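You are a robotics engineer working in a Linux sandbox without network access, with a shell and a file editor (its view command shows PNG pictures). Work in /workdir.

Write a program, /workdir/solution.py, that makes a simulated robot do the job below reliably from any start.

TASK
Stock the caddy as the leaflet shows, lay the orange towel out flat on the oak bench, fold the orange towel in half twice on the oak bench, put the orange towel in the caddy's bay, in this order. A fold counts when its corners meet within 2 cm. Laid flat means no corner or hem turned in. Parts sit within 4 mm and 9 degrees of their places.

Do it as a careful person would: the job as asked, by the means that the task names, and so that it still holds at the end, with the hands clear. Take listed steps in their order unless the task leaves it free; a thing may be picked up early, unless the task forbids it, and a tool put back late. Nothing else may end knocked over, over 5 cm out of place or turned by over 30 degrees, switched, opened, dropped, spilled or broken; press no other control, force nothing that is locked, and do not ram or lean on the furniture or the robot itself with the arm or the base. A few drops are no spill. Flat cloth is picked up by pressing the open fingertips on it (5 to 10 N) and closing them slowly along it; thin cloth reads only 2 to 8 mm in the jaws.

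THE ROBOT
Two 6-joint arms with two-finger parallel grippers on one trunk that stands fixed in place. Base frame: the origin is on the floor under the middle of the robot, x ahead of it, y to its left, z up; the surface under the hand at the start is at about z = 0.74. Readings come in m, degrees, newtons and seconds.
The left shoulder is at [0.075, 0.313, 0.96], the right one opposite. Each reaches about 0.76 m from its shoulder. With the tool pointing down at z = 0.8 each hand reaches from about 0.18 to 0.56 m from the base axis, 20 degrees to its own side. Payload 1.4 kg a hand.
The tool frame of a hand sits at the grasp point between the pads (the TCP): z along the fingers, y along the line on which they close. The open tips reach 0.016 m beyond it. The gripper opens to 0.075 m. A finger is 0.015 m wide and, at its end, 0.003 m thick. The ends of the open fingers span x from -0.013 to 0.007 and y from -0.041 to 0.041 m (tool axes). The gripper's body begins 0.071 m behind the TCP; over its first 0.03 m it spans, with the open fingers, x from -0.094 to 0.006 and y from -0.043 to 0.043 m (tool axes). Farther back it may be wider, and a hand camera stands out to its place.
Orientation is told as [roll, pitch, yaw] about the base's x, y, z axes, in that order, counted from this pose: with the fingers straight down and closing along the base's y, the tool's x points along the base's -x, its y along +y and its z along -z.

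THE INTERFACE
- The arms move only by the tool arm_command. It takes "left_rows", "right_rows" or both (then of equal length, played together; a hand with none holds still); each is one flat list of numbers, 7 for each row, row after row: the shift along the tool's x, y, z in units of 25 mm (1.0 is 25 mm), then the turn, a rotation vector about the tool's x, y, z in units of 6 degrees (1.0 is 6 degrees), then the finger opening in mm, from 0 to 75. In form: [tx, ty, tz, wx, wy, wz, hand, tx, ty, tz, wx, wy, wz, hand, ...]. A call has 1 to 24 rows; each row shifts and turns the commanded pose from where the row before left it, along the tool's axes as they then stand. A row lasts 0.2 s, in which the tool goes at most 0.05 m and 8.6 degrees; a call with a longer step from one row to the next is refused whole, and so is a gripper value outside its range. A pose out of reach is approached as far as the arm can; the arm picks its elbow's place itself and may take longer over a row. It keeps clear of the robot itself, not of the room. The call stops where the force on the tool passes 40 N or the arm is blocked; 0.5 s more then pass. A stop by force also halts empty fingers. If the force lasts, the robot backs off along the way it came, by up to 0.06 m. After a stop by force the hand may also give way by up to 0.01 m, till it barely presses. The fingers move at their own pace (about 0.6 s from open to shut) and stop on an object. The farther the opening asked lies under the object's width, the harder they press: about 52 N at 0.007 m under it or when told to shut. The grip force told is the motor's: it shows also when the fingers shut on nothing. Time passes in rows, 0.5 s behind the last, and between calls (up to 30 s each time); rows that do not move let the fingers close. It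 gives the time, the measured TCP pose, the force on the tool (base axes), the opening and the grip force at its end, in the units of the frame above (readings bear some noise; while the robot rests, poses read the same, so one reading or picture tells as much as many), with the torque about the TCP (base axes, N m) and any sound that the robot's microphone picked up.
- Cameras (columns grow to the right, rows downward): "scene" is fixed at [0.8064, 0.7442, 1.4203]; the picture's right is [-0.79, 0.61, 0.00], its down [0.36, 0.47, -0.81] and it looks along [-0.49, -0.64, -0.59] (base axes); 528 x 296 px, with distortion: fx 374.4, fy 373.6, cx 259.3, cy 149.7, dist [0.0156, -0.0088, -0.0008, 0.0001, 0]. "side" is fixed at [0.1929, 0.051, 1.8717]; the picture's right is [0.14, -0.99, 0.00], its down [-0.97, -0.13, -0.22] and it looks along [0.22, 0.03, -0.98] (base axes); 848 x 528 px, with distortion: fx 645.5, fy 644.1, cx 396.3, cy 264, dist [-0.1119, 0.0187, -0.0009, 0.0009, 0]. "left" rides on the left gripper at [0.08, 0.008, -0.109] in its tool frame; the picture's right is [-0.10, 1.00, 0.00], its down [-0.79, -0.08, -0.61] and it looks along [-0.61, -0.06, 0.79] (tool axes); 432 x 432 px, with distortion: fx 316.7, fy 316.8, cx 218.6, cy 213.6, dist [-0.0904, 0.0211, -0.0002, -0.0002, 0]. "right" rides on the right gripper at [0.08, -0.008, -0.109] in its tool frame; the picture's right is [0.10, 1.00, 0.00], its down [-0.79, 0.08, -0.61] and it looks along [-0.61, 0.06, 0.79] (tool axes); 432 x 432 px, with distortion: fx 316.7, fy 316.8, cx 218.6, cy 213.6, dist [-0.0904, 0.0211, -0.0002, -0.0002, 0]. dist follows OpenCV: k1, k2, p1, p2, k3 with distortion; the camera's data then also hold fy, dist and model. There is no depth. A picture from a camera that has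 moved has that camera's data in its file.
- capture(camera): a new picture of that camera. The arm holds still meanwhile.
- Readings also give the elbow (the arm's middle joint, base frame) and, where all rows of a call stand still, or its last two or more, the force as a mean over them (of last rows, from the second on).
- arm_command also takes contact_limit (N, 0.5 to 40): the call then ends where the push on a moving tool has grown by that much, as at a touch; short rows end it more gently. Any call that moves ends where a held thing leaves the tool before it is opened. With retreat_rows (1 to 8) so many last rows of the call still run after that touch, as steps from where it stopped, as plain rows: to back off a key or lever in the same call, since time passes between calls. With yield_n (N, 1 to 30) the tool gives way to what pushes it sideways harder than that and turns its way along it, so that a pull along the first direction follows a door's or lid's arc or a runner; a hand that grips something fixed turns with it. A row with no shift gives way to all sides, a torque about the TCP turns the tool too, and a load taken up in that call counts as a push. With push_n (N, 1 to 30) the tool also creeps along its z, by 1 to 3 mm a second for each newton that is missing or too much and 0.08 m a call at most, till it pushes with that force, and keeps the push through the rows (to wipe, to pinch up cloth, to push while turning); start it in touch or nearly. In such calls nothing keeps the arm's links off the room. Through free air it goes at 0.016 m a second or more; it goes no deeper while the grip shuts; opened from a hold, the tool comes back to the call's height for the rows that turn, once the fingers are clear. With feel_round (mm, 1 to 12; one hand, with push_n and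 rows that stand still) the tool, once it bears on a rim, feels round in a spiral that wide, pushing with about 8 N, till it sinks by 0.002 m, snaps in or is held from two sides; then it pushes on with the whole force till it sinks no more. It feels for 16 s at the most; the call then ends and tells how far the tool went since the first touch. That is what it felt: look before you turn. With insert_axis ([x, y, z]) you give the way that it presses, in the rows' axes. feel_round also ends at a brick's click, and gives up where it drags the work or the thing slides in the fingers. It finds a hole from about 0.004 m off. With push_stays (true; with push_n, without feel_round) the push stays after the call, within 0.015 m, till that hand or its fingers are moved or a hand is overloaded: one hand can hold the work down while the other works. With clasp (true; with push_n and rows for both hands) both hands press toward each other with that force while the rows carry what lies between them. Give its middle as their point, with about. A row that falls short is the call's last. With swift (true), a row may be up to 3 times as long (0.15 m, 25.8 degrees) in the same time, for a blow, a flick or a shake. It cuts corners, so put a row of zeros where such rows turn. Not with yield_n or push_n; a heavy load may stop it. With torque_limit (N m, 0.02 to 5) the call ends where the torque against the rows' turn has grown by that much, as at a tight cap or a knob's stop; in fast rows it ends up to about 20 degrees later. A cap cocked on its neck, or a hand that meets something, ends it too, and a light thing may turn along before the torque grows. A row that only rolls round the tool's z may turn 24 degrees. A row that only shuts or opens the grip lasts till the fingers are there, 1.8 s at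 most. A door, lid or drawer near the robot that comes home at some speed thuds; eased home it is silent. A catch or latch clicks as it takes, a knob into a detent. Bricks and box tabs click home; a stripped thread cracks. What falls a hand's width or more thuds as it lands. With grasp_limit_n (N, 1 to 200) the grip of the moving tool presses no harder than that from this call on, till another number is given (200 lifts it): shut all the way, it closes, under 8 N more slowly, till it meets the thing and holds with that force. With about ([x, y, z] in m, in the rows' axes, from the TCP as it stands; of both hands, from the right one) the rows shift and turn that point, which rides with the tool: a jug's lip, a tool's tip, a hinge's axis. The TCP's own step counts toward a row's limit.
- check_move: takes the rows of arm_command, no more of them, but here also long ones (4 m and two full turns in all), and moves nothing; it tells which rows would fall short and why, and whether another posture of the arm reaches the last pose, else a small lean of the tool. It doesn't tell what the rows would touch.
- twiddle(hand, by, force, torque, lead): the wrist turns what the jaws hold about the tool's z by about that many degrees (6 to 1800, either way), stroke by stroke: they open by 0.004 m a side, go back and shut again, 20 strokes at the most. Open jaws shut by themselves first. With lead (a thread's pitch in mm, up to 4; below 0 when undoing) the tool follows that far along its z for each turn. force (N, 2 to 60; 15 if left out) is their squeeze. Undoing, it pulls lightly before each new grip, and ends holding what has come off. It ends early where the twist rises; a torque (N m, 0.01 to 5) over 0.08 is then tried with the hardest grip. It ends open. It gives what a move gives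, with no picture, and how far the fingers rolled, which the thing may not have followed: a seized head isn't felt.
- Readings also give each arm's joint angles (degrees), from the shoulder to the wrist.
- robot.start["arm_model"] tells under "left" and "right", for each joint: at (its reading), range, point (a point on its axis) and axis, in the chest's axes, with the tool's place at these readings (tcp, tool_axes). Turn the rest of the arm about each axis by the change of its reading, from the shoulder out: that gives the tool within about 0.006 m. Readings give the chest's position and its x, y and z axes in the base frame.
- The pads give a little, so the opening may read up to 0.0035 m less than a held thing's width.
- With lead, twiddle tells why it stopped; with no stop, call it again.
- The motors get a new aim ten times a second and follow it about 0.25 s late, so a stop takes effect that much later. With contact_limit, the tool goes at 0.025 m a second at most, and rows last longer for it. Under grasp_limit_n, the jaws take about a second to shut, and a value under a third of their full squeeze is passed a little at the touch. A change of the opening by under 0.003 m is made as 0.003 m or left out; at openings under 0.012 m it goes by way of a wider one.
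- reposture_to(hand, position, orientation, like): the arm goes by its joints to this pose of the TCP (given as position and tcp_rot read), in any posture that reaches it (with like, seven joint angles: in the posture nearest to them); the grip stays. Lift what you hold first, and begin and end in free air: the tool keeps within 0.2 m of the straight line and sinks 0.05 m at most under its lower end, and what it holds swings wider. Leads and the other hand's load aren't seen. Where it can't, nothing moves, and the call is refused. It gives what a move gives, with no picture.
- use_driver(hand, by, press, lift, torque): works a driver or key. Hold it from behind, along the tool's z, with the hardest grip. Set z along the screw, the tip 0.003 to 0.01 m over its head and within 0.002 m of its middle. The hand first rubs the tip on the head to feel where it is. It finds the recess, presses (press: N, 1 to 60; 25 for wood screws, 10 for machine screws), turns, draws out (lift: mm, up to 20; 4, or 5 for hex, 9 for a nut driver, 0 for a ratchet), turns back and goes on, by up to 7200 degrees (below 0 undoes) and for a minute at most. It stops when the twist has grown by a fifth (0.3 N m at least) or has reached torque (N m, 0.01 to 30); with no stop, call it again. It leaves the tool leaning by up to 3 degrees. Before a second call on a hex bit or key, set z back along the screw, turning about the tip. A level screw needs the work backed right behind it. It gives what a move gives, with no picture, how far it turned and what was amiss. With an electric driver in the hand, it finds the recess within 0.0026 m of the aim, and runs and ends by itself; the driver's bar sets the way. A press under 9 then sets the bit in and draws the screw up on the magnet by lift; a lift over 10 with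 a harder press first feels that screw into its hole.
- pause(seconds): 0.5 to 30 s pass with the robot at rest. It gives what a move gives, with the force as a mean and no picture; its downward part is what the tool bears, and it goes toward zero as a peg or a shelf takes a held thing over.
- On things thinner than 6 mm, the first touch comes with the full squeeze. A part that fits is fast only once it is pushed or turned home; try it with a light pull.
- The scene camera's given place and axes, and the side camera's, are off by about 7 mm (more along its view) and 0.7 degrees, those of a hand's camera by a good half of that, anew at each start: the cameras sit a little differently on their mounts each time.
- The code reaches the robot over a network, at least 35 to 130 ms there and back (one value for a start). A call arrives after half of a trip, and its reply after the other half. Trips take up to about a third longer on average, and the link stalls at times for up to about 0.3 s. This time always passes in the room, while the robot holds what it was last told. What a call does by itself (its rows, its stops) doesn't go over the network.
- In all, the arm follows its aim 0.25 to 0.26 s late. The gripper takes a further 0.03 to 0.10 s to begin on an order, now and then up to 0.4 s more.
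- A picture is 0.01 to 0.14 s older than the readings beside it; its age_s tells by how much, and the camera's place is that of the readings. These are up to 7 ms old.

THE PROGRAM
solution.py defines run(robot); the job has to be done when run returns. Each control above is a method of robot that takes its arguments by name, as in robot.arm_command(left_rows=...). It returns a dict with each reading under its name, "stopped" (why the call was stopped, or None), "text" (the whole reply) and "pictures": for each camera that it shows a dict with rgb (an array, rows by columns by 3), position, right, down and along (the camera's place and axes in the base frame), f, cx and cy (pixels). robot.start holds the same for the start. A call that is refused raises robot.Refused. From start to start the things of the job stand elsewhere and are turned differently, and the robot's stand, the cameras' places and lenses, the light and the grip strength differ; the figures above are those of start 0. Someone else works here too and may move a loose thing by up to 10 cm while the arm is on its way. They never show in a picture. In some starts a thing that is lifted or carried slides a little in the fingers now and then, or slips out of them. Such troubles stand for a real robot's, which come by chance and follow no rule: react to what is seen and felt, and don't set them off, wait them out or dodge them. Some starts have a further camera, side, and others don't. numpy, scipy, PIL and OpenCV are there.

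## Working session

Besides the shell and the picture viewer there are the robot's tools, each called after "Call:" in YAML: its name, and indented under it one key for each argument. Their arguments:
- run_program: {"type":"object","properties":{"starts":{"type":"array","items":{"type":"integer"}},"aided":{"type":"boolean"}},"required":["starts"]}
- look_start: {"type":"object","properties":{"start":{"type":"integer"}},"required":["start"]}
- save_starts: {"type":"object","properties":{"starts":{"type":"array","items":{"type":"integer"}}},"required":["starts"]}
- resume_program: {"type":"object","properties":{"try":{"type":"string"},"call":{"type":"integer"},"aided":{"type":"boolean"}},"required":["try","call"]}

Start 0 reads:
time: 0.0
left_position: [0.2331, 0.4893, 1.0116]
left_tcp_rot: [0.8, 0.0, 0.2]
left_contact_force: [-0.6, 0.6, 0.0]
left_moment: [-0.01, 0.03, -0.03]
left_grip_width: 0.0749
left_grip_force: 0.1
left_joint angles: [-40.7, 3.3, 0.0, 94.0, 82.2, 90.6, -40.5]
left_elbow: [0.0871, 0.323, 1.224]
right_position: [0.3117, -0.1161, 0.9648]
right_tcp_rot: [-0.7, 0.3, 0.2]
right_contact_force: [1.1, 0.3, -0.2]
right_moment: [-0.02, 0.01, 0.0]
right_grip_width: 0.0749
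right_grip_force: 0.1
right_joint angles: [32.1, 17.3, 0.0, 88.1, 75.1, 90.4, 31.9]
right_elbow: [0.1439, -0.2479, 1.2119]
chest position: [0.0, -0.0, 0.9599]
chest axes: [[1.0, 0.0, 0.0], [0.0, 1.0, 0.0], [0.0, 0.0, 1.0]]
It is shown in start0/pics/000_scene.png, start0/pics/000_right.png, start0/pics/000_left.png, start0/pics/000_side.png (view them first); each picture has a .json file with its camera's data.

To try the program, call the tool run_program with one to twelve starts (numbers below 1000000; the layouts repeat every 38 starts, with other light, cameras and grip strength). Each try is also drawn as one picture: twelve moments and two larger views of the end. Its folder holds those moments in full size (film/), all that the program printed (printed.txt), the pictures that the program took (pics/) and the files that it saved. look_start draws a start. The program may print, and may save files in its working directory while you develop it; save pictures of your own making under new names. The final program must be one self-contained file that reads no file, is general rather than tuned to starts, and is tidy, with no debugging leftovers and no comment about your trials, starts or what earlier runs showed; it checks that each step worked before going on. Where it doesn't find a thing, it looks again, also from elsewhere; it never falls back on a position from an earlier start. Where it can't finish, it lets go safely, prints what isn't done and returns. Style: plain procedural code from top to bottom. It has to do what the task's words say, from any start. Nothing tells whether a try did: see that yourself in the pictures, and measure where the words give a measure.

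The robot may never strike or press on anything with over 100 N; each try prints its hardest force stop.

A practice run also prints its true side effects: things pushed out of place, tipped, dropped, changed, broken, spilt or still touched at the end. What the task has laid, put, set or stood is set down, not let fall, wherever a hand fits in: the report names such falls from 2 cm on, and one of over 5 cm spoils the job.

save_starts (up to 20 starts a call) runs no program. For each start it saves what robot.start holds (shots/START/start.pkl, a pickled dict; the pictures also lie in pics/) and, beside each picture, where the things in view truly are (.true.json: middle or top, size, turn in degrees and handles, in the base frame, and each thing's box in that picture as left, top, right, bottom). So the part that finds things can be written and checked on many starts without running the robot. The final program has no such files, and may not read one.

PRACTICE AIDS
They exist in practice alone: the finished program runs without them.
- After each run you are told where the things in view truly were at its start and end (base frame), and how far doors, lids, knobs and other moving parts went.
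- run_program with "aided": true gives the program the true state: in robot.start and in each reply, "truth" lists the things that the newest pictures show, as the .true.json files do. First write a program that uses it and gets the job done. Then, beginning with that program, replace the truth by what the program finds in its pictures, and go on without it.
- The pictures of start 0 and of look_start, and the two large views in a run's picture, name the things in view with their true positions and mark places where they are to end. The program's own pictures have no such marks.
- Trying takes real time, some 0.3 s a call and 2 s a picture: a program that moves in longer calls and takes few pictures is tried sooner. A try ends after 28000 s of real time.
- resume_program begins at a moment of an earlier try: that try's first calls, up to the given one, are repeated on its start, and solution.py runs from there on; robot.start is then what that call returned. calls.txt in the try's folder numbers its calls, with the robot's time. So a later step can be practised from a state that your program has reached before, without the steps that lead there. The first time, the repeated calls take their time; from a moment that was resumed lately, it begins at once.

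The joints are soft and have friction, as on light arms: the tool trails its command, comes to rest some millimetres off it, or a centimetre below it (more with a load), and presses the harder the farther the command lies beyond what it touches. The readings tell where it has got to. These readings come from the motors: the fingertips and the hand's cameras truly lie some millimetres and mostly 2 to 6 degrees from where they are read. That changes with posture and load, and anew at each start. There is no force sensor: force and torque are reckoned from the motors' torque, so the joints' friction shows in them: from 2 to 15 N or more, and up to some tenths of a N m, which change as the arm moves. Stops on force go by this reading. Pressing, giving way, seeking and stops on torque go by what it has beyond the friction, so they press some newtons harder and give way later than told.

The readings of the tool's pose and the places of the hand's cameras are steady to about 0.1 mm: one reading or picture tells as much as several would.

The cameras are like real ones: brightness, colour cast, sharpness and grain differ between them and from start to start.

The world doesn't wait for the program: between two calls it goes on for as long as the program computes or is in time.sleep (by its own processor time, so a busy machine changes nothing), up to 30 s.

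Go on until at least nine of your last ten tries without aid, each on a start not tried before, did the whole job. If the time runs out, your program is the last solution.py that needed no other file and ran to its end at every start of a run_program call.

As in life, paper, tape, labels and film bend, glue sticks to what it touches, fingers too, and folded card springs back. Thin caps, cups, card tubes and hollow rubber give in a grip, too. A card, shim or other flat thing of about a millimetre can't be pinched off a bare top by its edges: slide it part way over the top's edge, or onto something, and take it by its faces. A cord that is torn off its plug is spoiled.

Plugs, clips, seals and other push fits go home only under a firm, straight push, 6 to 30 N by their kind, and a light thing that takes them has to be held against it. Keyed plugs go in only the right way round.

```bash
cd /workdir; ls -laR . | head -50; cat start0/pics/*.json; nproc; free -g; python3 -V; pip list 2>/dev/null
```

```text
.:
total 16
drwxr-xr-x  4 agent agent 4096 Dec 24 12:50 .
drwxr-xr-x 22 root  root  4096 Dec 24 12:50 ..
drwxr-xr-x  2 agent agent 4096 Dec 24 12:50 pics
drwxr-xr-x  3 agent agent 4096 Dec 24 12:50 start0

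./pics:
total 8
drwxr-xr-x 2 agent agent 4096 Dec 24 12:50 .
drwxr-xr-x 4 agent agent 4096 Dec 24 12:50 ..

./start0:
total 12
drwxr-xr-x 3 agent agent 4096 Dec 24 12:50 .
drwxr-xr-x 4 agent agent 4096 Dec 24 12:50 ..
drwxr-xr-x 2 agent agent 4096 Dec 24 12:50 pics

./start0/pics:
total 1344
drwxr-xr-x 2 agent agent   4096 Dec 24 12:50 .
drwxr-xr-x 3 agent agent   4096 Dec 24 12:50 ..
-rw-r--r-- 1 agent agent    277 Jan  1  1970 000_left.json
-rw-r--r-- 1 agent agent 228267 Jan  1  1970 000_left.png
-rw-r--r-- 1 agent agent    278 Jan  1  1970 000_right.json
-rw-r--r-- 1 agent agent 264817 Jan  1  1970 000_right.png
-rw-r--r-- 1 agent agent    276 Jan  1  1970 000_scene.json
-rw-r--r-- 1 agent agent 274840 Jan  1  1970 000_scene.png
-rw-r--r-- 1 agent agent    276 Jan  1  1970 000_side.json
-rw-r--r-- 1 agent agent 575300 Jan  1  1970 000_side.png
{"position": [0.1536, 0.4951, 1.1213], "right": [0.0933, 0.9955, 0.0156], "down": [0.7877, -0.0834, 0.6104], "along": [0.609, -0.0447, -0.7919], "f": 316.7, "cx": 218.6, "cy": 213.6, "fy": 316.8, "dist": [-0.0904, 0.0211, -0.0002, -0.0002, 0], "model": "radial", "age_s": 0.03}{"position": [0.2313, -0.1235, 1.0744], "right": [-0.1014, 0.9948, -0.01], "down": [0.7896, 0.0866, 0.6076], "along": [0.6053, 0.0537, -0.7942], "f": 316.7, "cx": 218.6, "cy": 213.6, "fy": 316.8, "dist": [-0.0904, 0.0211, -0.0002, -0.0002, 0], "model": "radial", "age_s": 0.024}{"position": [0.8064, 0.7442, 1.4203], "right": [-0.7929, 0.6093, 0.0], "down": [0.3598, 0.4681, -0.8071], "along": [-0.4918, -0.6399, -0.5904], "f": 374.4, "cx": 259.3, "cy": 149.7, "fy": 373.6, "dist": [0.0156, -0.0088, -0.0008, 0.0001, 0], "model": "radial", "age_s": 0.09}{"position": [0.1929, 0.051, 1.8717], "right": [0.1364, -0.9906, 0.0], "down": [-0.9667, -0.1331, -0.2183], "along":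 [0.2163, 0.0298, -0.9759], "f": 645.5, "cx": 396.3, "cy": 264.0, "fy": 644.1, "dist": [-0.1119, 0.0187, -0.0009, 0.0009, 0], "model": "radial", "age_s": 0.087}2
               total        used        free      shared  buff/cache   available
Mem:               3           0           3           0           0           3
Swap:              0           0           0
Python 3.13.15
```

View /workdir/start0/pics/000_scene.png

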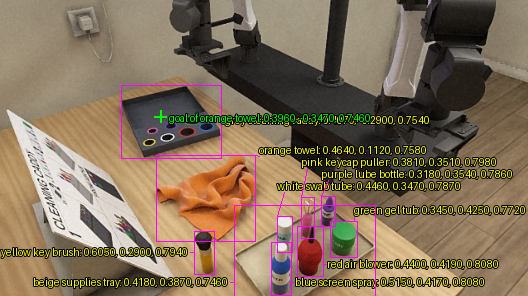

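View /workdir/start0/pics/000_side.png

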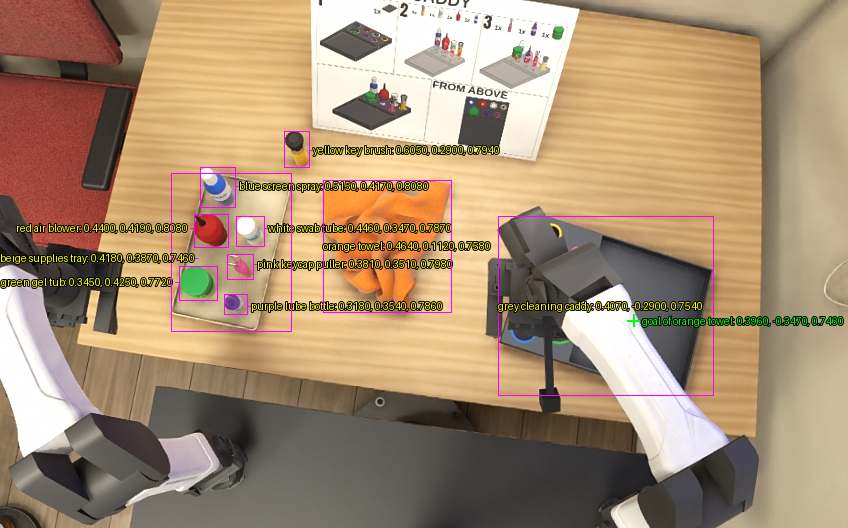

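View /workdir/start0/pics/000_left.png

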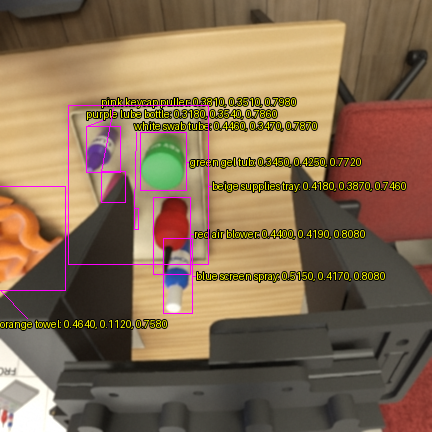

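View /workdir/start0/pics/000_right.png

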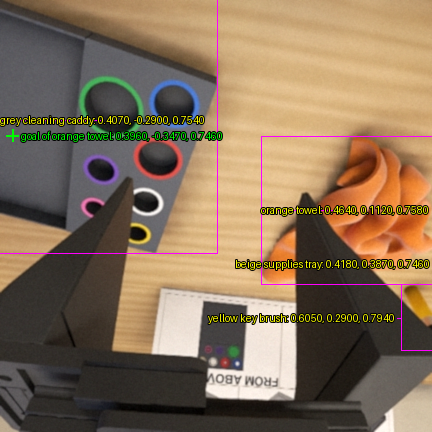

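Call:
save_starts:
  starts: [0,1,2,3,4,5,6,7,8,9,10,11,12,13,14,15,16,17,18,19]

```text
shots/0: start.pkl, pics/000_scene.true.json, pics/000_right.true.json, pics/000_left.true.json, pics/000_side.true.json
shots/1: start.pkl, pics/000_scene.true.json, pics/000_right.true.json, pics/000_left.true.json, pics/000_side.true.json
shots/2: start.pkl, pics/000_scene.true.json, pics/000_right.true.json, pics/000_left.true.json, pics/000_side.true.json
shots/3: start.pkl, pics/000_scene.true.json, pics/000_right.true.json, pics/000_left.true.json, pics/000_side.true.json
shots/4: start.pkl, pics/000_scene.true.json, pics/000_right.true.json, pics/000_left.true.json, pics/000_side.true.json
shots/5: start.pkl, pics/000_scene.true.json, pics/000_right.true.json, pics/000_left.true.json, pics/000_side.true.json
shots/6: start.pkl, pics/000_scene.true.json, pics/000_right.true.json, pics/000_left.true.json, pics/000_side.true.json
shots/7: start.pkl, pics/000_scene.true.json, pics/000_right.true.json, pics/000_left.true.json, pics/000_side.true.json
shots/8: start.pkl, pics/000_scene.true.json, pics/000_right.true.json, pics/000_left.true.json, pics/000_side.true.json
shots/9: start.pkl, pics/000_scene.true.json, pics/000_right.true.json, pics/000_left.true.json, pics/000_side.true.json
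shots/10: start.pkl, pics/000_scene.true.json, pics/000_right.true.json, pics/000_left.true.json, pics/000_side.true.json
shots/11: start.pkl, pics/000_scene.true.json, pics/000_right.true.json, pics/000_left.true.json, pics/000_side.true.json
shots/12: start.pkl, pics/000_scene.true.json, pics/000_right.true.json, pics/000_left.true.json, pics/000_side.true.json
shots/13: start.pkl, pics/000_scene.true.json, pics/000_right.true.json, pics/000_left.true.json, pics/000_side.true.json
shots/14: start.pkl, pics/000_scene.true.json, pics/000_right.true.json, pics/000_left.true.json, pics/000_side.true.json
shots/15: start.pkl, pics/000_scene.true.json, pics/000_right.true.json, pics/000_left.true.json, pics/000_side.true.json
shots/16: start.pkl, pics/000_scene.true.json, pics/000_right.true.json, pics/000_left.true.json, pics/000_side.true.json
shots/17: start.pkl, pics/000_scene.true.json, pics/000_right.true.json, pics/000_left.true.json, pics/000_side.true.json
shots/18: start.pkl, pics/000_scene.true.json, pics/000_right.true.json, pics/000_left.true.json, pics/000_side.true.json
shots/19: start.pkl, pics/000_scene.true.json, pics/000_right.true.json, pics/000_left.true.json, pics/000_side.true.json
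```

Call:
save_starts:
  starts: [20,21,22,23,24,25,26,27,28,29,30,31,32,33,34,35,36,37,38,39]

```text
shots/20: start.pkl, pics/000_scene.true.json, pics/000_right.true.json, pics/000_left.true.json, pics/000_side.true.json
shots/21: start.pkl, pics/000_scene.true.json, pics/000_right.true.json, pics/000_left.true.json, pics/000_side.true.json
shots/22: start.pkl, pics/000_scene.true.json, pics/000_right.true.json, pics/000_left.true.json, pics/000_side.true.json
shots/23: start.pkl, pics/000_scene.true.json, pics/000_right.true.json, pics/000_left.true.json, pics/000_side.true.json
shots/24: start.pkl, pics/000_scene.true.json, pics/000_right.true.json, pics/000_left.true.json, pics/000_side.true.json
shots/25: start.pkl, pics/000_scene.true.json, pics/000_right.true.json, pics/000_left.true.json, pics/000_side.true.json
shots/26: start.pkl, pics/000_scene.true.json, pics/000_right.true.json, pics/000_left.true.json, pics/000_side.true.json
shots/27: start.pkl, pics/000_scene.true.json, pics/000_right.true.json, pics/000_left.true.json, pics/000_side.true.json
shots/28: start.pkl, pics/000_scene.true.json, pics/000_right.true.json, pics/000_left.true.json, pics/000_side.true.json
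shots/29: start.pkl, pics/000_scene.true.json, pics/000_right.true.json, pics/000_left.true.json, pics/000_side.true.json
shots/30: start.pkl, pics/000_scene.true.json, pics/000_right.true.json, pics/000_left.true.json, pics/000_side.true.json
shots/31: start.pkl, pics/000_scene.true.json, pics/000_right.true.json, pics/000_left.true.json, pics/000_side.true.json
shots/32: start.pkl, pics/000_scene.true.json, pics/000_right.true.json, pics/000_left.true.json, pics/000_side.true.json
shots/33: start.pkl, pics/000_scene.true.json, pics/000_right.true.json, pics/000_left.true.json, pics/000_side.true.json
shots/34: start.pkl, pics/000_scene.true.json, pics/000_right.true.json, pics/000_left.true.json, pics/000_side.true.json
shots/35: start.pkl, pics/000_scene.true.json, pics/000_right.true.json, pics/000_left.true.json, pics/000_side.true.json
shots/36: start.pkl, pics/000_scene.true.json, pics/000_right.true.json, pics/000_left.true.json, pics/000_side.true.json
shots/37: start.pkl, pics/000_scene.true.json, pics/000_right.true.json, pics/000_left.true.json, pics/000_side.true.json
shots/38: start.pkl, pics/000_scene.true.json, pics/000_right.true.json, pics/000_left.true.json, pics/000_side.true.json
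shots/39: start.pkl, pics/000_scene.true.json, pics/000_right.true.json, pics/000_left.true.json, pics/000_side.true.json
```

```bash
cd /workdir; ls -R shots/0; cat shots/0/pics/000_side.true.json; python3 -c "
import pickle,pprint
d=pickle.load(open('shots/0/start.pkl','rb'))
for k,v in d.items():
    if k=='pictures':
        for c,p in v.items(): print(c,{a:(b if a!='rgb' else b.shape) for a,b in p.items()})
    else: print(k,':',v)
"; python3 -c "
import cv2,scipy,numpy,PIL;print(cv2.__version__,scipy.__version__,numpy.__version__,PIL.__version__)"; python3 -c "import matplotlib; print('mpl')"; python3 -c "import mujoco"; which gcc g++
```

```text
shots/0:
pics
start.pkl

shots/0/pics:
000_left.json
000_left.png
000_left.true.json
000_right.json
000_right.png
000_right.true.json
000_scene.json
000_scene.png
000_scene.true.json
000_side.json
000_side.png
000_side.true.json
{"time_s": 0.0, "things": [{"name": "grey cleaning caddy", "centre": [0.407, -0.29, 0.754], "size": [0.24, 0.328, 0.028], "yaw": -10.0, "tilt": 0, "foot_top_z": [0.74, 0.768], "box": [498, 216, 713, 395]}, {"name": "blue screen spray", "centre": [0.515, 0.417, 0.808], "size": [0.036, 0.036, 0.128], "yaw": -93.0, "tilt": 0, "foot_top_z": [0.744, 0.872], "box": [200, 167, 235, 207]}, {"name": "red air blower", "centre": [0.44, 0.419, 0.808], "size": [0.05, 0.05, 0.128], "yaw": -93.0, "tilt": 0, "foot_top_z": [0.744, 0.872], "box": [194, 214, 228, 247]}, {"name": "white swab tube", "centre": [0.446, 0.347, 0.787], "size": [0.032, 0.032, 0.086], "yaw": -93.0, "tilt": 0, "foot_top_z": [0.744, 0.83], "box": [236, 216, 264, 246]}, {"name": "yellow key brush", "centre": [0.605, 0.29, 0.794], "size": [0.032, 0.032, 0.108], "yaw": 172.0, "tilt": 0, "foot_top_z": [0.74, 0.848], "box": [284, 131, 309, 167]},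 {"name": "green gel tub", "centre": [0.345, 0.425, 0.772], "size": [0.052, 0.052, 0.056], "yaw": -93.0, "tilt": 0, "foot_top_z": [0.744, 0.8], "box": [179, 266, 217, 300]}, {"name": "purple lube bottle", "centre": [0.318, 0.354, 0.786], "size": [0.027, 0.027, 0.084], "yaw": -93.0, "tilt": 0, "foot_top_z": [0.744, 0.828], "box": [224, 294, 247, 314]}, {"name": "pink keycap puller", "centre": [0.381, 0.351, 0.798], "size": [0.021, 0.021, 0.108], "yaw": -93.0, "tilt": 0, "foot_top_z": [0.744, 0.852], "box": [227, 254, 253, 279]}, {"name": "orange towel", "centre": [0.464, 0.112, 0.758], "corners": [[0.55, 0.24, 0.744], [0.382, 0.156, 0.771], [0.353, 0.051, 0.75], [0.591, 0.013, 0.75]], "top_z": 0.795, "own_corners": [[0.428, 0.151, 0.743], [0.353, 0.051, 0.75], [0.599, 0.05, 0.743], [0.55, 0.24, 0.744]], "lies_open": 0.38, "box": [323, 180, 451, 312]}, {"name": "oak bench", "top": [0.607, 0.03, 0.74], "size": [1.2, 0.78], "yaw": -90.0}, {"name": "caddy's bay", "top": [0.396, -0.347, 0.746], "size": [0.234, 0.205], "yaw": -10.0}, {"name": "beige supplies tray", "centre": [0.418, 0.387, 0.746], "size": [0.16, 0.27, 0.013], "yaw": -93.0, "tilt": 0, "foot_top_z": [0.74, 0.753], "box": [171, 173, 291, 331]}]}stopped : None
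text : time: 0.0
left_position: [0.2331, 0.4893, 1.0116]
left_tcp_rot: [0.8, 0.0, 0.2]
left_contact_force: [-0.6, 0.6, 0.0]
left_moment: [-0.01, 0.03, -0.03]
left_grip_width: 0.0749
left_grip_force: 0.1
left_joint angles: [-40.7, 3.3, 0.0, 94.0, 82.2, 90.6, -40.5]
left_elbow: [0.0871, 0.323, 1.224]
right_position: [0.3117, -0.1161, 0.9648]
right_tcp_rot: [-0.7, 0.3, 0.2]
right_contact_force: [1.1, 0.3, -0.2]
right_moment: [-0.02, 0.01, 0.0]
right_grip_width: 0.0749
right_grip_force: 0.1
right_joint angles: [32.1, 17.3, 0.0, 88.1, 75.1, 90.4, 31.9]
right_elbow: [0.1439, -0.2479, 1.2119]
chest position: [0.0, -0.0, 0.9599]
chest axes: [[1.0, 0.0, 0.0], [0.0, 1.0, 0.0], [0.0, 0.0, 1.0]]
time : 0.0
left_position : [0.2331, 0.4893, 1.0116]
left_tcp_rot : [0.8, 0.0, 0.2]
left_contact_force : [-0.6, 0.6, 0.0]
left_moment : [-0.01, 0.03, -0.03]
left_grip_width : 0.0749
left_grip_force : 0.1
left_joint angles : [-40.7, 3.3, 0.0, 94.0, 82.2, 90.6, -40.5]
left_elbow : [0.0871, 0.323, 1.224]
right_position : [0.3117, -0.1161, 0.9648]
right_tcp_rot : [-0.7, 0.3, 0.2]
right_contact_force : [1.1, 0.3, -0.2]
right_moment : [-0.02, 0.01, 0.0]
right_grip_width : 0.0749
right_grip_force : 0.1
right_joint angles : [32.1, 17.3, 0.0, 88.1, 75.1, 90.4, 31.9]
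right_elbow : [0.1439, -0.2479, 1.2119]
chest position : [0.0, -0.0, 0.9599]
chest axes : [[1.0, 0.0, 0.0], [0.0, 1.0, 0.0], [0.0, 0.0, 1.0]]
scene {'position': array([0.8064, 0.7442, 1.4203]), 'right': array([-0.7929,  0.6093,  0.    ]), 'down': array([ 0.3598,  0.4681, -0.8071]), 'along': array([-0.4918, -0.6399, -0.5904]), 'f': 374.4, 'cx': 259.3, 'cy': 149.7, 'fy': 373.6, 'dist': array([ 0.0156, -0.0088, -0.0008,  0.0001,  0.    ]), 'model': 'radial', 'age_s': 0.09, 'rgb': (296, 528, 3)}
right {'position': array([ 0.2313, -0.1235,  1.0744]), 'right': array([-0.1014,  0.9948, -0.01  ]), 'down': array([0.7896, 0.0866, 0.6076]), 'along': array([ 0.6053,  0.0537, -0.7942]), 'f': 316.7, 'cx': 218.6, 'cy': 213.6, 'fy': 316.8, 'dist': array([-0.0904,  0.0211, -0.0002, -0.0002,  0.    ]), 'model': 'radial', 'age_s': 0.024, 'rgb': (432, 432, 3)}
left {'position': array([0.1536, 0.4951, 1.1213]), 'right': array([0.0933, 0.9955, 0.0156]), 'down': array([ 0.7877, -0.0834,  0.6104]), 'along': array([ 0.609 , -0.0447, -0.7919]), 'f': 316.7, 'cx': 218.6, 'cy': 213.6, 'fy': 316.8, 'dist': array([-0.0904,  0.0211, -0.0002, -0.0002,  0.    ]), 'model': 'radial', 'age_s': 0.03, 'rgb': (432, 432, 3)}
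side {'position': array([0.1929, 0.051 , 1.8717]), 'right': array([ 0.1364, -0.9906,  0.    ]), 'down': array([-0.9667, -0.1331, -0.2183]), 'along': array([ 0.2163,  0.0298, -0.9759]), 'f': 645.5, 'cx': 396.3, 'cy': 264.0, 'fy': 644.1, 'dist': array([-0.1119,  0.0187, -0.0009,  0.0009,  0.    ]), 'model': 'radial', 'age_s': 0.087, 'rgb': (528, 848, 3)}
arm_model : {'left': {'at': [-40.72, 3.31, 0.0, 93.99, 82.16, 90.64, -40.5], 'range': [[-148.0, 173.0], [-88.0, 118.0], [0.0, 0.0], [2.0, 175.0], [-88.0, 88.0], [2.0, 178.0], [-118.0, 118.0]], 'point': [[0.06, 0.3, -0.0409], [0.0752, 0.313, 0.0], [0.0752, 0.313, 0.0], [0.0867, 0.323, 0.2636], [0.2767, 0.4865, 0.2919], [0.3071, 0.5127, 0.2183], [0.2772, 0.4875, 0.1826]], 'axis': [[0.0, 0.0, -1.0], [-0.6524, 0.7579, 0.0], [0.0, 0.0, 0.0], [-0.6524, 0.7579, 0.0], [-0.6524, 0.7579, 0.0], [0.7579, 0.6524, 0.0095], [0.0001, -0.0147, 0.9999]], 'slides': [False, False, False, False, False, False, False], 'tcp': [0.2332, 0.4892, 0.0517], 'tool_axes': [[-1.0, -0.0039, 0.0001], [-0.0039, 0.9999, 0.0147], [-0.0001, 0.0147, -0.9999]]}, 'right': {'at': [32.08, 17.32, 0.0, 88.09, 75.15, 90.42, 31.86], 'range': [[-148.0, 173.0], [-88.0, 118.0], [0.0, 0.0], [2.0, 175.0], [-88.0, 88.0], [2.0, 178.0], [-118.0, 118.0]], 'point': [[0.06, -0.3, -0.0409], [0.0769, -0.2894, 0.0], [0.0769, -0.2894, 0.0], [0.1435, -0.2476, 0.252], [0.3572, -0.1137, 0.2447], [0.39, -0.0931, 0.1704], [0.3564, -0.1145, 0.1355]], 'axis': [[0.0, 0.0, 1.0], [-0.5312, 0.8473, 0.0], [0.0, 0.0, 0.0], [-0.5312, 0.8473, 0.0], [-0.5312, 0.8473, 0.0], [-0.8472, -0.5311, 0.0098], [-0.0044, -0.0114, -0.9999]], 'slides': [False, False, False, False, False, False, False], 'tcp': [0.3118, -0.1162, 0.0047], 'tool_axes': [[-1.0, -0.0038, 0.0044], [-0.0039, 0.9999, -0.0114], [-0.0044,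 -0.0114, -0.9999]]}}
4.12.0 1.16.1 2.3.5 12.3.0Traceback (most recent call last):
  File "<string>", line 1, in <module>
    import matplotlib; print('mpl')
    ^^^^^^^^^^^^^^^^^
ModuleNotFoundError: No module named 'matplotlib'
which: no gcc in (/usr/local/sbin:/usr/local/bin:/usr/sbin:/usr/bin:/sbin:/bin)
which: no g++ in (/usr/local/sbin:/usr/local/bin:/usr/sbin:/usr/bin:/sbin:/bin)
```

```bash
cd /workdir; mkdir -p v; cat > mont.py <<'E'
import pickle,cv2,numpy as np,sys
def load(s): return pickle.load(open(f'shots/{s}/start.pkl','rb'))
for s in range(40):
    d=load(s); print(s,{c:(p['rgb'].shape[:2],round(p['f']),np.round(p['position'],2).tolist()) for c,p in d['pictures'].items() if c in('scene','side')}, d['left_position'],d['right_position'],d['chest position'])
E
python3 mont.py
```

```text
0 {'scene': ((296, 528), 374, [0.81, 0.74, 1.42]), 'side': ((528, 848), 646, [0.19, 0.05, 1.87])} [0.2331, 0.4893, 1.0116] [0.3117, -0.1161, 0.9648] [0.0, -0.0, 0.9599]
1 {'scene': ((296, 528), 400, [0.78, 0.96, 1.62]), 'side': ((528, 848), 564, [0.12, 0.76, 1.29])} [0.3489, 0.1849, 0.964] [0.2624, -0.0727, 1.0055] [0.0001, -0.0, 0.96]
2 {'scene': ((296, 528), 331, [0.16, 0.64, 1.49]), 'side': ((528, 848), 683, [0.47, 1.7, 2.23])} [0.3067, 0.1283, 0.9932] [0.2529, -0.1028, 1.0223] [0.0002, 0.0, 0.96]
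3 {'scene': ((296, 528), 373, [0.63, 0.56, 1.53]), 'side': ((528, 848), 683, [-0.32, 0.61, 2.29])} [0.3153, 0.1074, 0.9651] [0.3034, -0.1366, 1.0051] [-0.0, -0.0, 0.96]
4 {'scene': ((296, 528), 324, [0.78, 0.78, 1.49]), 'side': ((528, 848), 683, [0.12, 0.06, 2.23])} [0.2495, 0.4832, 0.9632] [0.2516, -0.1041, 1.0156] [-0.0002, 0.0001, 0.9599]
5 {'scene': ((296, 528), 281, [0.29, 0.52, 1.64]), 'side': ((528, 848), 683, [-0.23, 0.8, 1.57])} [0.3343, 0.2061, 0.9637] [0.2678, -0.0565, 1.0033] [-0.0001, -0.0, 0.9601]
6 {'scene': ((296, 528), 343, [0.63, 0.74, 1.52]), 'side': ((528, 848), 586, [0.03, -0.17, 1.84])} [0.246, 0.4812, 0.9628] [0.2529, -0.0993, 1.0124] [0.0001, -0.0, 0.9599]
7 {'scene': ((296, 528), 343, [0.09, 0.72, 1.39]), 'side': ((528, 848), 580, [0.74, 0.71, 1.39])} [0.3016, 0.1428, 0.9646] [0.3212, -0.0881, 0.9647] [-0.0, -0.0003, 0.96]
8 {'scene': ((296, 528), 400, [0.13, 0.99, 1.57]), 'side': ((528, 848), 683, [0.62, 1.35, 1.77])} [0.3129, 0.1114, 0.9645] [0.3624, -0.2225, 0.9644] [-0.0, 0.0001, 0.9601]
9 {'scene': ((296, 528), 343, [0.07, 0.29, 1.75]), 'side': ((528, 848), 608, [0.74, 0.64, 1.63])} [0.2833, 0.4327, 0.9645] [0.3695, -0.2693, 0.9649] [0.0001, -0.0, 0.96]
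10 {'scene': ((296, 528), 339, [0.68, 0.74, 1.54]), 'side': ((528, 848), 591, [0.16, -0.03, 1.87])} [0.2625, 0.4629, 0.9626] [0.309, -0.1239, 0.9649] [0.0, -0.0001, 0.9601]
11 {'scene': ((296, 528), 400, [-0.44, 0.93, 1.95]), 'side': ((528, 848), 609, [0.04, -0.02, 1.76])} [0.3094, 0.1276, 0.9888] [0.3068, -0.1311, 0.9648] [-0.0001, 0.0001, 0.96]
12 {'scene': ((296, 528), 397, [0.7, 0.73, 1.99]), 'side': ((528, 848), 635, [0.16, 0.23, 1.81])} [0.2394, 0.4851, 1.028] [0.2693, -0.0507, 0.9996] [0.0, 0.0001, 0.9601]
13 {'scene': ((296, 528), 358, [0.26, 0.85, 1.89]), 'side': ((528, 848), 683, [-0.24, -0.5, 1.97])} [0.3013, 0.1453, 0.9648] [0.3175, -0.0957, 0.9649] [0.0001, 0.0001, 0.9601]
14 {'scene': ((296, 528), 339, [0.46, 0.85, 1.43]), 'side': ((528, 848), 683, [-0.01, 1.57, 1.52])} [0.2463, 0.4872, 0.9664] [0.2648, -0.0674, 0.9646] [0.0001, 0.0, 0.96]
15 {'scene': ((296, 528), 400, [0.6, 0.75, 1.91]), 'side': ((528, 848), 465, [0.11, -0.21, 1.79])} [0.3034, 0.137, 0.9645] [0.2659, -0.0663, 1.0117] [-0.0001, 0.0001, 0.96]
16 {'scene': ((296, 528), 320, [0.72, 0.56, 1.56]), 'side': ((528, 848), 683, [-0.01, -0.19, 2.16])} [0.3109, 0.1209, 0.9637] [0.2509, -0.1101, 1.023] [0.0, -0.0, 0.9599]
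17 {'scene': ((296, 528), 338, [0.44, 0.6, 1.66]), 'side': ((528, 848), 427, [0.23, -0.15, 1.86])} [0.2698, 0.4547, 0.9645] [0.3389, -0.2032, 0.9647] [-0.0, -0.0001, 0.9599]
18 {'scene': ((296, 528), 344, [0.79, 0.76, 1.51]), 'side': ((528, 848), 503, [0.05, 0.38, 1.74])} [0.2488, 0.4808, 0.9859] [0.3143, -0.1089, 0.9649] [-0.0001, -0.0001, 0.96]
19 {'scene': ((296, 528), 400, [0.74, 1.07, 1.59]), 'side': ((528, 848), 594, [0.05, -0.16, 1.86])} [0.2687, 0.452, 0.998] [0.3117, -0.1166, 0.965] [0.0, 0.0001, 0.9601]
20 {'scene': ((296, 528), 360, [0.79, -0.61, 1.61]), 'side': ((528, 848), 683, [0.08, 0.19, 2.16])} [0.2667, 0.4614, 1.0041] [0.3079, -0.1223, 0.9646] [-0.0, -0.0001, 0.96]
21 {'scene': ((296, 528), 327, [0.47, 0.55, 1.71]), 'side': ((528, 848), 453, [0.11, -0.47, 1.71])} [0.2584, 0.4721, 0.9622] [0.3043, -0.1343, 1.01] [0.0, 0.0, 0.9598]
22 {'scene': ((296, 528), 400, [0.81, 1.04, 1.73]), 'side': ((528, 848), 683, [-0.36, 0.75, 2.24])} [0.2377, 0.4961, 0.9629] [0.321, -0.0888, 0.9645] [0.0, -0.0001, 0.9601]
23 {'scene': ((296, 528), 400, [0.76, 0.7, 1.46]), 'side': ((528, 848), 683, [-0.94, 1.27, 2.09])} [0.29, 0.4208, 0.9948] [0.3329, -0.21, 0.9645] [0.0001, 0.0002, 0.9599]
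24 {'scene': ((296, 528), 388, [-0.21, -0.54, 1.93]), 'side': ((528, 848), 667, [0.52, 0.79, 1.47])} [0.2548, 0.4679, 1.0047] [0.3023, -0.1414, 0.9648] [-0.0001, 0.0, 0.9601]
25 {'scene': ((296, 528), 400, [0.6, 0.69, 1.99]), 'side': ((528, 848), 655, [0.11, 0.44, 1.71])} [0.2851, 0.427, 0.9836] [0.2969, -0.1502, 1.0141] [0.0001, -0.0, 0.96]
26 {'scene': ((296, 528), 282, [0.42, 0.57, 1.56]), 'side': ((528, 848), 683, [-0.07, 1.02, 2.06])} [0.3113, 0.1245, 0.9644] [0.2856, -0.1731, 0.9939] [-0.0002, -0.0002, 0.9598]
27 {'scene': ((296, 528), 343, [0.46, 0.57, 1.68]), 'side': ((528, 848), 683, [-0.35, 0.83, 2.16])} [0.2699, 0.4543, 0.9862] [0.3053, -0.1333, 1.0096] [-0.0, 0.0, 0.96]
28 {'scene': ((296, 528), 400, [0.45, 1.07, 1.66]), 'side': ((528, 848), 683, [-0.09, 1.19, 1.14])} [0.2628, 0.4605, 1.0228] [0.3035, -0.1384, 0.965] [0.0002, -0.0, 0.96]
29 {'scene': ((296, 528), 400, [0.66, 0.8, 1.39]), 'side': ((528, 848), 683, [0.03, -0.34, 2.13])} [0.2654, 0.4624, 0.963] [0.3088, -0.1245, 0.9912] [-0.0, 0.0001, 0.9599]
30 {'scene': ((296, 528), 400, [-0.36, 0.81, 2.14]), 'side': ((528, 848), 683, [-0.09, 1.64, 2.12])} [0.3242, 0.0852, 0.9649] [0.3479, -0.1825, 0.9645] [-0.0, 0.0, 0.9598]
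31 {'scene': ((296, 528), 287, [0.63, 0.66, 1.49]), 'side': ((528, 848), 647, [-0.0, 0.68, 1.91])} [0.3017, 0.1433, 0.9882] [0.3227, -0.0859, 0.9645] [0.0001, -0.0, 0.9599]
32 {'scene': ((296, 528), 344, [0.2, 0.71, 1.41]), 'side': ((528, 848), 629, [0.8, 0.68, 1.41])} [0.3557, 0.2358, 0.9646] [0.3153, -0.1009, 0.9645] [-0.0002, -0.0, 0.96]
33 {'scene': ((296, 528), 313, [0.47, 0.73, 1.6]), 'side': ((528, 848), 499, [0.18, -0.12, 1.88])} [0.25, 0.4774, 0.9932] [0.3169, -0.1077, 0.9647] [0.0, 0.0, 0.96]
34 {'scene': ((296, 528), 362, [0.77, 0.71, 1.51]), 'side': ((528, 848), 683, [0.02, -0.06, 2.16])} [0.2417, 0.487, 0.9908] [0.3229, -0.0849, 0.9647] [0.0, -0.0001, 0.9599]
35 {'scene': ((296, 528), 390, [0.55, 0.85, 1.48]), 'side': ((528, 848), 683, [0.59, 1.46, 1.91])} [0.2319, 0.494, 0.9879] [0.3163, -0.1054, 0.9649] [-0.0001, -0.0, 0.96]
36 {'scene': ((296, 528), 400, [0.87, 1.28, 1.93]), 'side': ((528, 848), 520, [0.14, -0.22, 1.87])} [0.2822, 0.4388, 0.9617] [0.3469, -0.1872, 0.9634] [0.0001, 0.0001, 0.96]
37 {'scene': ((296, 528), 301, [0.59, 0.56, 1.71]), 'side': ((528, 848), 619, [0.19, -0.01, 1.9])} [0.2759, 0.4443, 1.0114] [0.3078, -0.1273, 0.9645] [-0.0002, 0.0001, 0.96]
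38 {'scene': ((296, 528), 400, [0.63, 1.01, 1.76]), 'side': ((528, 848), 683, [0.09, -0.05, 1.84])} [0.2359, 0.4925, 0.9628] [0.2691, -0.0475, 0.9641] [0.0002, -0.0001, 0.9599]
39 {'scene': ((296, 528), 400, [0.69, 1.39, 1.75]), 'side': ((528, 848), 683, [-0.4, 1.18, 1.74])} [0.2491, 0.1092, 1.0187] [0.3098, -0.1226, 0.964] [0.0, -0.0, 0.9602]
```

```bash
cd /workdir; cat > tt.py <<'E'
import json,glob
for s in range(40):
    T={}
    for f in glob.glob(f'shots/{s}/pics/*.true.json'):
        for t in json.load(open(f))['things']: T[t['name']]=t
    print('---',s)
    for n,t in T.items():
        print('  ',n,t.get('centre',t.get('top')),t.get('size'),t.get('yaw'),t.get('lies_open',''),t.get('own_corners',''))
E
python3 tt.py | head -150
```

```text
--- 0
   grey cleaning caddy [0.407, -0.29, 0.754] [0.24, 0.328, 0.028] -10.0  
   blue screen spray [0.515, 0.417, 0.808] [0.036, 0.036, 0.128] -93.0  
   red air blower [0.44, 0.419, 0.808] [0.05, 0.05, 0.128] -93.0  
   white swab tube [0.446, 0.347, 0.787] [0.032, 0.032, 0.086] -93.0  
   yellow key brush [0.605, 0.29, 0.794] [0.032, 0.032, 0.108] 172.0  
   green gel tub [0.345, 0.425, 0.772] [0.052, 0.052, 0.056] -93.0  
   purple lube bottle [0.318, 0.354, 0.786] [0.027, 0.027, 0.084] -93.0  
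   pink keycap puller [0.381, 0.351, 0.798] [0.021, 0.021, 0.108] -93.0  
   orange towel [0.464, 0.112, 0.758] None None 0.38 [[0.428, 0.151, 0.743], [0.353, 0.051, 0.75], [0.599, 0.05, 0.743], [0.55, 0.24, 0.744]]
   oak bench [0.607, 0.03, 0.74] [1.2, 0.78] -90.0  
   caddy's bay [0.396, -0.347, 0.746] [0.234, 0.205] -10.0  
   beige supplies tray [0.418, 0.387, 0.746] [0.16, 0.27, 0.013] -93.0  
--- 1
   grey cleaning caddy [0.46, -0.345, 0.754] [0.24, 0.328, 0.028] -93.0  
   blue screen spray [0.426, 0.383, 0.808] [0.036, 0.036, 0.128] -83.0  
   red air blower [0.351, 0.372, 0.808] [0.05, 0.05, 0.128] -83.0  
   white swab tube [0.37, 0.302, 0.787] [0.032, 0.032, 0.086] -83.0  
   yellow key brush [0.633, 0.315, 0.794] [0.032, 0.032, 0.108] 119.0  
   green gel tub [0.257, 0.36, 0.772] [0.052, 0.052, 0.056] -83.0  
   purple lube bottle [0.243, 0.286, 0.786] [0.027, 0.027, 0.084] -83.0  
   pink keycap puller [0.305, 0.294, 0.798] [0.021, 0.021, 0.108] -83.0  
   orange towel [0.35, 0.088, 0.758] None None 0.38 [[0.304, 0.114, 0.743], [0.292, -0.018, 0.748], [0.483, 0.074, 0.743], [0.372, 0.226, 0.744]]
   oak bench [0.557, 0.03, 0.74] [1.2, 0.78] -90.0  
   caddy's bay [0.401, -0.342, 0.746] [0.234, 0.205] -93.0  
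   beige supplies tray [0.336, 0.336, 0.746] [0.16, 0.27, 0.013] -83.0  
   caddy leaflet [0.679, 0.039, 0.873] [0.42, 0.193, 0.265] -85.0  
--- 2
   grey cleaning caddy [0.507, -0.415, 0.754] [0.24, 0.328, 0.028] -79.0  
   blue screen spray [0.488, 0.375, 0.808] [0.036, 0.036, 0.128] -86.0  
   red air blower [0.413, 0.368, 0.808] [0.05, 0.05, 0.128] -86.0  
   white swab tube [0.428, 0.297, 0.787] [0.032, 0.032, 0.086] -86.0  
   yellow key brush [0.512, 0.277, 0.798] [0.032, 0.032, 0.108] 142.0  
   green gel tub [0.318, 0.361, 0.772] [0.052, 0.052, 0.056] -86.0  
   purple lube bottle [0.301, 0.287, 0.786] [0.027, 0.027, 0.084] -86.0  
   pink keycap puller [0.363, 0.292, 0.798] [0.021, 0.021, 0.108] -86.0  
   orange towel [0.391, 0.036, 0.758] None None 0.39 [[0.355, 0.076, 0.743], [0.303, -0.049, 0.748], [0.511, -0.017, 0.743], [0.448, 0.17, 0.744]]
   oak bench [0.607, -0.02, 0.74] [1.2, 0.78] -90.0  
   caddy's bay [0.45, -0.426, 0.746] [0.234, 0.205] -79.0  
   beige supplies tray [0.396, 0.332, 0.746] [0.16, 0.27, 0.013] -86.0  
--- 3
   grey cleaning caddy [0.332, -0.326, 0.754] [0.24, 0.328, 0.028] -171.0  
   blue screen spray [0.415, 0.324, 0.808] [0.036, 0.036, 0.128] -86.0  
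   red air blower [0.34, 0.317, 0.808] [0.05, 0.05, 0.128] -86.0  
   white swab tube [0.355, 0.246, 0.787] [0.032, 0.032, 0.086] -86.0  
   yellow key brush [0.51, 0.3, 0.794] [0.032, 0.032, 0.108] 16.0  
   green gel tub [0.245, 0.309, 0.772] [0.052, 0.052, 0.056] -86.0  
   purple lube bottle [0.228, 0.236, 0.786] [0.027, 0.027, 0.084] -86.0  
   pink keycap puller [0.29, 0.241, 0.798] [0.021, 0.021, 0.108] -86.0  
   orange towel [0.414, 0.062, 0.758] None None 0.38 [[0.378, 0.101, 0.743], [0.303, 0.001, 0.75], [0.549, 0.0, 0.743], [0.5, 0.19, 0.744]]
   oak bench [0.557, -0.02, 0.74] [1.2, 0.78] -90.0  
   caddy's bay [0.323, -0.268, 0.746] [0.234, 0.205] -171.0  
   beige supplies tray [0.323, 0.281, 0.746] [0.16, 0.27, 0.013] -86.0  
   caddy leaflet [0.704, -0.046, 0.873] [0.42, 0.193, 0.265] -83.0  
--- 4
   grey cleaning caddy [0.535, -0.339, 0.754] [0.24, 0.328, 0.028] -27.0  
   blue screen spray [0.577, 0.373, 0.808] [0.036, 0.036, 0.128] -88.0  
   red air blower [0.502, 0.369, 0.808] [0.05, 0.05, 0.128] -88.0  
   white swab tube [0.515, 0.297, 0.787] [0.032, 0.032, 0.086] -88.0  
   yellow key brush [0.763, 0.344, 0.794] [0.032, 0.032, 0.108] -41.0  
   green gel tub [0.407, 0.365, 0.772] [0.052, 0.052, 0.056] -88.0  
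   purple lube bottle [0.387, 0.292, 0.786] [0.027, 0.027, 0.084] -88.0  
   pink keycap puller [0.45, 0.295, 0.798] [0.021, 0.021, 0.108] -88.0  
   orange towel [0.505, 0.096, 0.757] None None 0.42 [[0.467, 0.139, 0.743], [0.412, 0.014, 0.747], [0.612, 0.052, 0.743], [0.584, 0.235, 0.745]]
   oak bench [0.707, 0.03, 0.74] [1.2, 0.78] -90.0  
   caddy's bay [0.508, -0.391, 0.746] [0.234, 0.205] -27.0  
   beige supplies tray [0.483, 0.334, 0.746] [0.16, 0.27, 0.013] -88.0  
--- 5
   grey cleaning caddy [0.473, -0.293, 0.754] [0.24, 0.328, 0.028] 22.0  
   blue screen spray [0.518, 0.356, 0.808] [0.036, 0.036, 0.128] -89.0  
   red air blower [0.443, 0.353, 0.808] [0.05, 0.05, 0.128] -89.0  
   white swab tube [0.454, 0.281, 0.787] [0.032, 0.032, 0.086] -89.0  
   yellow key brush [0.59, 0.271, 0.794] [0.032, 0.032, 0.108] -43.0  
   green gel tub [0.348, 0.351, 0.772] [0.052, 0.052, 0.056] -89.0  
   purple lube bottle [0.326, 0.279, 0.786] [0.027, 0.027, 0.084] -89.0  
   pink keycap puller [0.389, 0.28, 0.798] [0.021, 0.021, 0.108] -89.0  
   orange towel [0.514, 0.112, 0.758] None None 0.38 [[0.478, 0.151, 0.743], [0.403, 0.051, 0.75], [0.649, 0.05, 0.743], [0.6, 0.24, 0.744]]
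   oak bench [0.658, 0.03, 0.74] [1.2, 0.78] -90.0  
   caddy's bay [0.495, -0.347, 0.746] [0.234, 0.205] 22.0  
   beige supplies tray [0.424, 0.318, 0.746] [0.16, 0.27, 0.013] -89.0  
--- 6
   grey cleaning caddy [0.451, -0.374, 0.754] [0.24, 0.328, 0.028] 66.0  
   blue screen spray [0.461, 0.409, 0.808] [0.036, 0.036, 0.128] -93.0  
   red air blower [0.386, 0.411, 0.808] [0.05, 0.05, 0.128] -93.0  
   white swab tube [0.392, 0.339, 0.787] [0.032, 0.032, 0.086] -93.0  
   yellow key brush [0.494, 0.276, 0.794] [0.032, 0.032, 0.108] 173.0  
   green gel tub [0.291, 0.416, 0.772] [0.052, 0.052, 0.056] -93.0  
   purple lube bottle [0.264, 0.346, 0.786] [0.027, 0.027, 0.084] -93.0  
   pink keycap puller [0.327, 0.342, 0.798] [0.021, 0.021, 0.108] -93.0  
   orange towel [0.414, 0.112, 0.758] None None 0.38 [[0.378, 0.151, 0.743], [0.303, 0.051, 0.75], [0.549, 0.05, 0.743], [0.5, 0.24, 0.744]]
   oak bench [0.557, 0.03, 0.74] [1.2, 0.78] -90.0  
   caddy's bay [0.505, -0.398, 0.746] [0.234, 0.205] 66.0  
   beige supplies tray [0.364, 0.378, 0.746] [0.16, 0.27, 0.013] -93.0  
--- 7
   grey cleaning caddy [0.446, -0.377, 0.754] [0.24, 0.328, 0.028] 63.0  
   blue screen spray [0.479, 0.391, 0.808] [0.036, 0.036, 0.128] -87.0  
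   red air blower [0.404, 0.384, 0.808] [0.05, 0.05, 0.128] -87.0  
   white swab tube [0.418, 0.313, 0.787] [0.032, 0.032, 0.086] -87.0  
   yellow key brush [0.624, 0.342, 0.794] [0.032, 0.032, 0.108] -171.0  
   green gel tub [0.31, 0.379, 0.772] [0.052, 0.052, 0.056] -87.0  
   purple lube bottle [0.291, 0.306, 0.786] [0.027, 0.027, 0.084] -87.0  
   pink keycap puller [0.354, 0.309, 0.798] [0.021, 0.021, 0.108] -87.0  
   orange towel [0.422, 0.105, 0.758] None None 0.4 [[0.39, 0.152, 0.743], [0.33, 0.024, 0.748], [0.541, 0.048, 0.743], [0.48, 0.243, 0.743]]
   oak bench [0.607, 0.03, 0.74] [1.2, 0.78] -90.0  
   caddy's bay [0.498, -0.404, 0.746] [0.234, 0.205] 63.0  
   beige supplies tray [0.386, 0.349, 0.746] [0.16, 0.27, 0.013] -87.0  
--- 8
   grey cleaning caddy [0.414, -0.446, 0.754] [0.24, 0.328, 0.028] -95.0  
   blue screen spray [0.488, 0.322, 0.808] [0.036, 0.036, 0.128] -93.0  
   red air blower [0.413, 0.324, 0.808] [0.05, 0.05, 0.128] -93.0  
   white swab tube [0.419, 0.252, 0.787] [0.032, 0.032, 0.086] -93.0  
   yellow key brush [0.492, 0.251, 0.798] [0.032, 0.032, 0.108] -108.0  
   green gel tub [0.318, 0.329, 0.772] [0.052, 0.052, 0.056] -93.0  
   purple lube bottle [0.291, 0.258, 0.786] [0.027, 0.027, 0.084] -93.0  
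   pink keycap puller [0.354, 0.255, 0.798] [0.021, 0.021, 0.108] -93.0  
   orange towel [0.341, 0.014, 0.757] None None 0.41 [[0.293, 0.04, 0.743], [0.279, -0.092, 0.753], [0.469, -0.011, 0.743], [0.359, 0.17, 0.744]]
   oak bench [0.557, -0.07, 0.74] [1.2, 0.78] -90.0  
   caddy's bay [0.356, -0.441, 0.746] [0.234, 0.205] -95.0  
   beige supplies tray [0.391, 0.291, 0.746] [0.16, 0.27, 0.013] -93.0  
   caddy leaflet [0.741, -0.097, 0.873] [0.42, 0.193, 0.265] -102.0  
--- 9
   grey cleaning caddy [0.554, -0.425, 0.754] [0.24, 0.328, 0.028] -1.0  
   blue screen spray [0.599, 0.278, 0.808] [0.036, 0.036, 0.128] -89.0  
   red air blower [0.524, 0.275, 0.808] [0.05, 0.05, 0.128] -89.0  
   white swab tube [0.535, 0.203, 0.787] [0.032, 0.032, 0.086] -89.0  
   yellow key brush [0.699, 0.154, 0.794] [0.032, 0.032, 0.108] 41.0  
   green gel tub [0.429, 0.272, 0.772] [0.052, 0.052, 0.056] -89.0  
   purple lube bottle [0.407, 0.2, 0.786] [0.027, 0.027, 0.084] -89.0  
   pink keycap puller [0.47, 0.201, 0.798] [0.021, 0.021, 0.108] -89.0  
   orange towel [0.514, -0.069, 0.757] None None 0.41 [[0.481, -0.027, 0.743], [0.419, -0.149, 0.748], [0.634, -0.136, 0.743], [0.588, 0.075, 0.744]]
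   oak bench [0.707, -0.12, 0.74] [1.2, 0.78] -90.0  
   caddy's bay [0.553, -0.483, 0.746] [0.234, 0.205] -1.0  
   beige supplies tray [0.505, 0.24, 0.746] [0.16, 0.27, 0.013] -89.0  
--- 10
   grey cleaning caddy [0.499, -0.39, 0.754] [0.24, 0.328, 0.028] 2.0  
   blue screen spray [0.589, 0.33, 0.808] [0.036, 0.036, 0.128] -92.0  
   red air blower [0.514, 0.331, 0.808] [0.05, 0.05, 0.128] -92.0  
   white swab tube [0.521, 0.259, 0.787] [0.032, 0.032, 0.086] -92.0  
   yellow key brush [0.665, 0.284, 0.794] [0.032, 0.032, 0.108] 0.0  
   green gel tub [0.419, 0.335, 0.772] [0.052, 0.052, 0.056] -92.0  
   purple lube bottle [0.393, 0.264, 0.786] [0.027, 0.027, 0.084] -92.0  
   pink keycap puller [0.456, 0.262, 0.798] [0.021, 0.021, 0.108] -92.0  
   orange towel [0.564, 0.062, 0.758] None None 0.38 [[0.528, 0.101, 0.743], [0.453, 0.001, 0.75], [0.699, 0.0, 0.743], [0.65, 0.19, 0.744]]
   oak bench [0.707, -0.02, 0.74] [1.2, 0.78] -90.0  
   caddy's bay [0.501, -0.448, 0.746] [0.234, 0.205] 2.0  
   beige supplies tray [0.493, 0.298, 0.746] [0.16, 0.27, 0.013] -92.0  
--- 11
   grey cleaning caddy [0.321, -0.293, 0.754] [0.24, 0.328, 0.028] -4.0  
   blue screen spray [0.419, 0.29, 0.808] [0.036, 0.036, 0.128] -82.0  
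   red air blower [0.345, 0.278, 0.808] [0.05, 0.05, 0.128] -82.0  Traceback (most recent call last):
  File "/workdir/tt.py", line 8, in <module>
    print('  ',n,t.get('centre',t.get('top')),t.get('size'),t.get('yaw'),t.get('lies_open',''),t.get('own_corners',''))
    ~~~~~^^^^^^^^^^^^^^^^^^^^^^^^^^^^^^^^^^^^^^^^^^^^^^^^^^^^^^^^^^^^^^^^^^^^^^^^^^^^^^^^^^^^^^^^^^^^^^^^^^^^^^^^^^^^^^
BrokenPipeError: [Errno 32] Broken pipe
```

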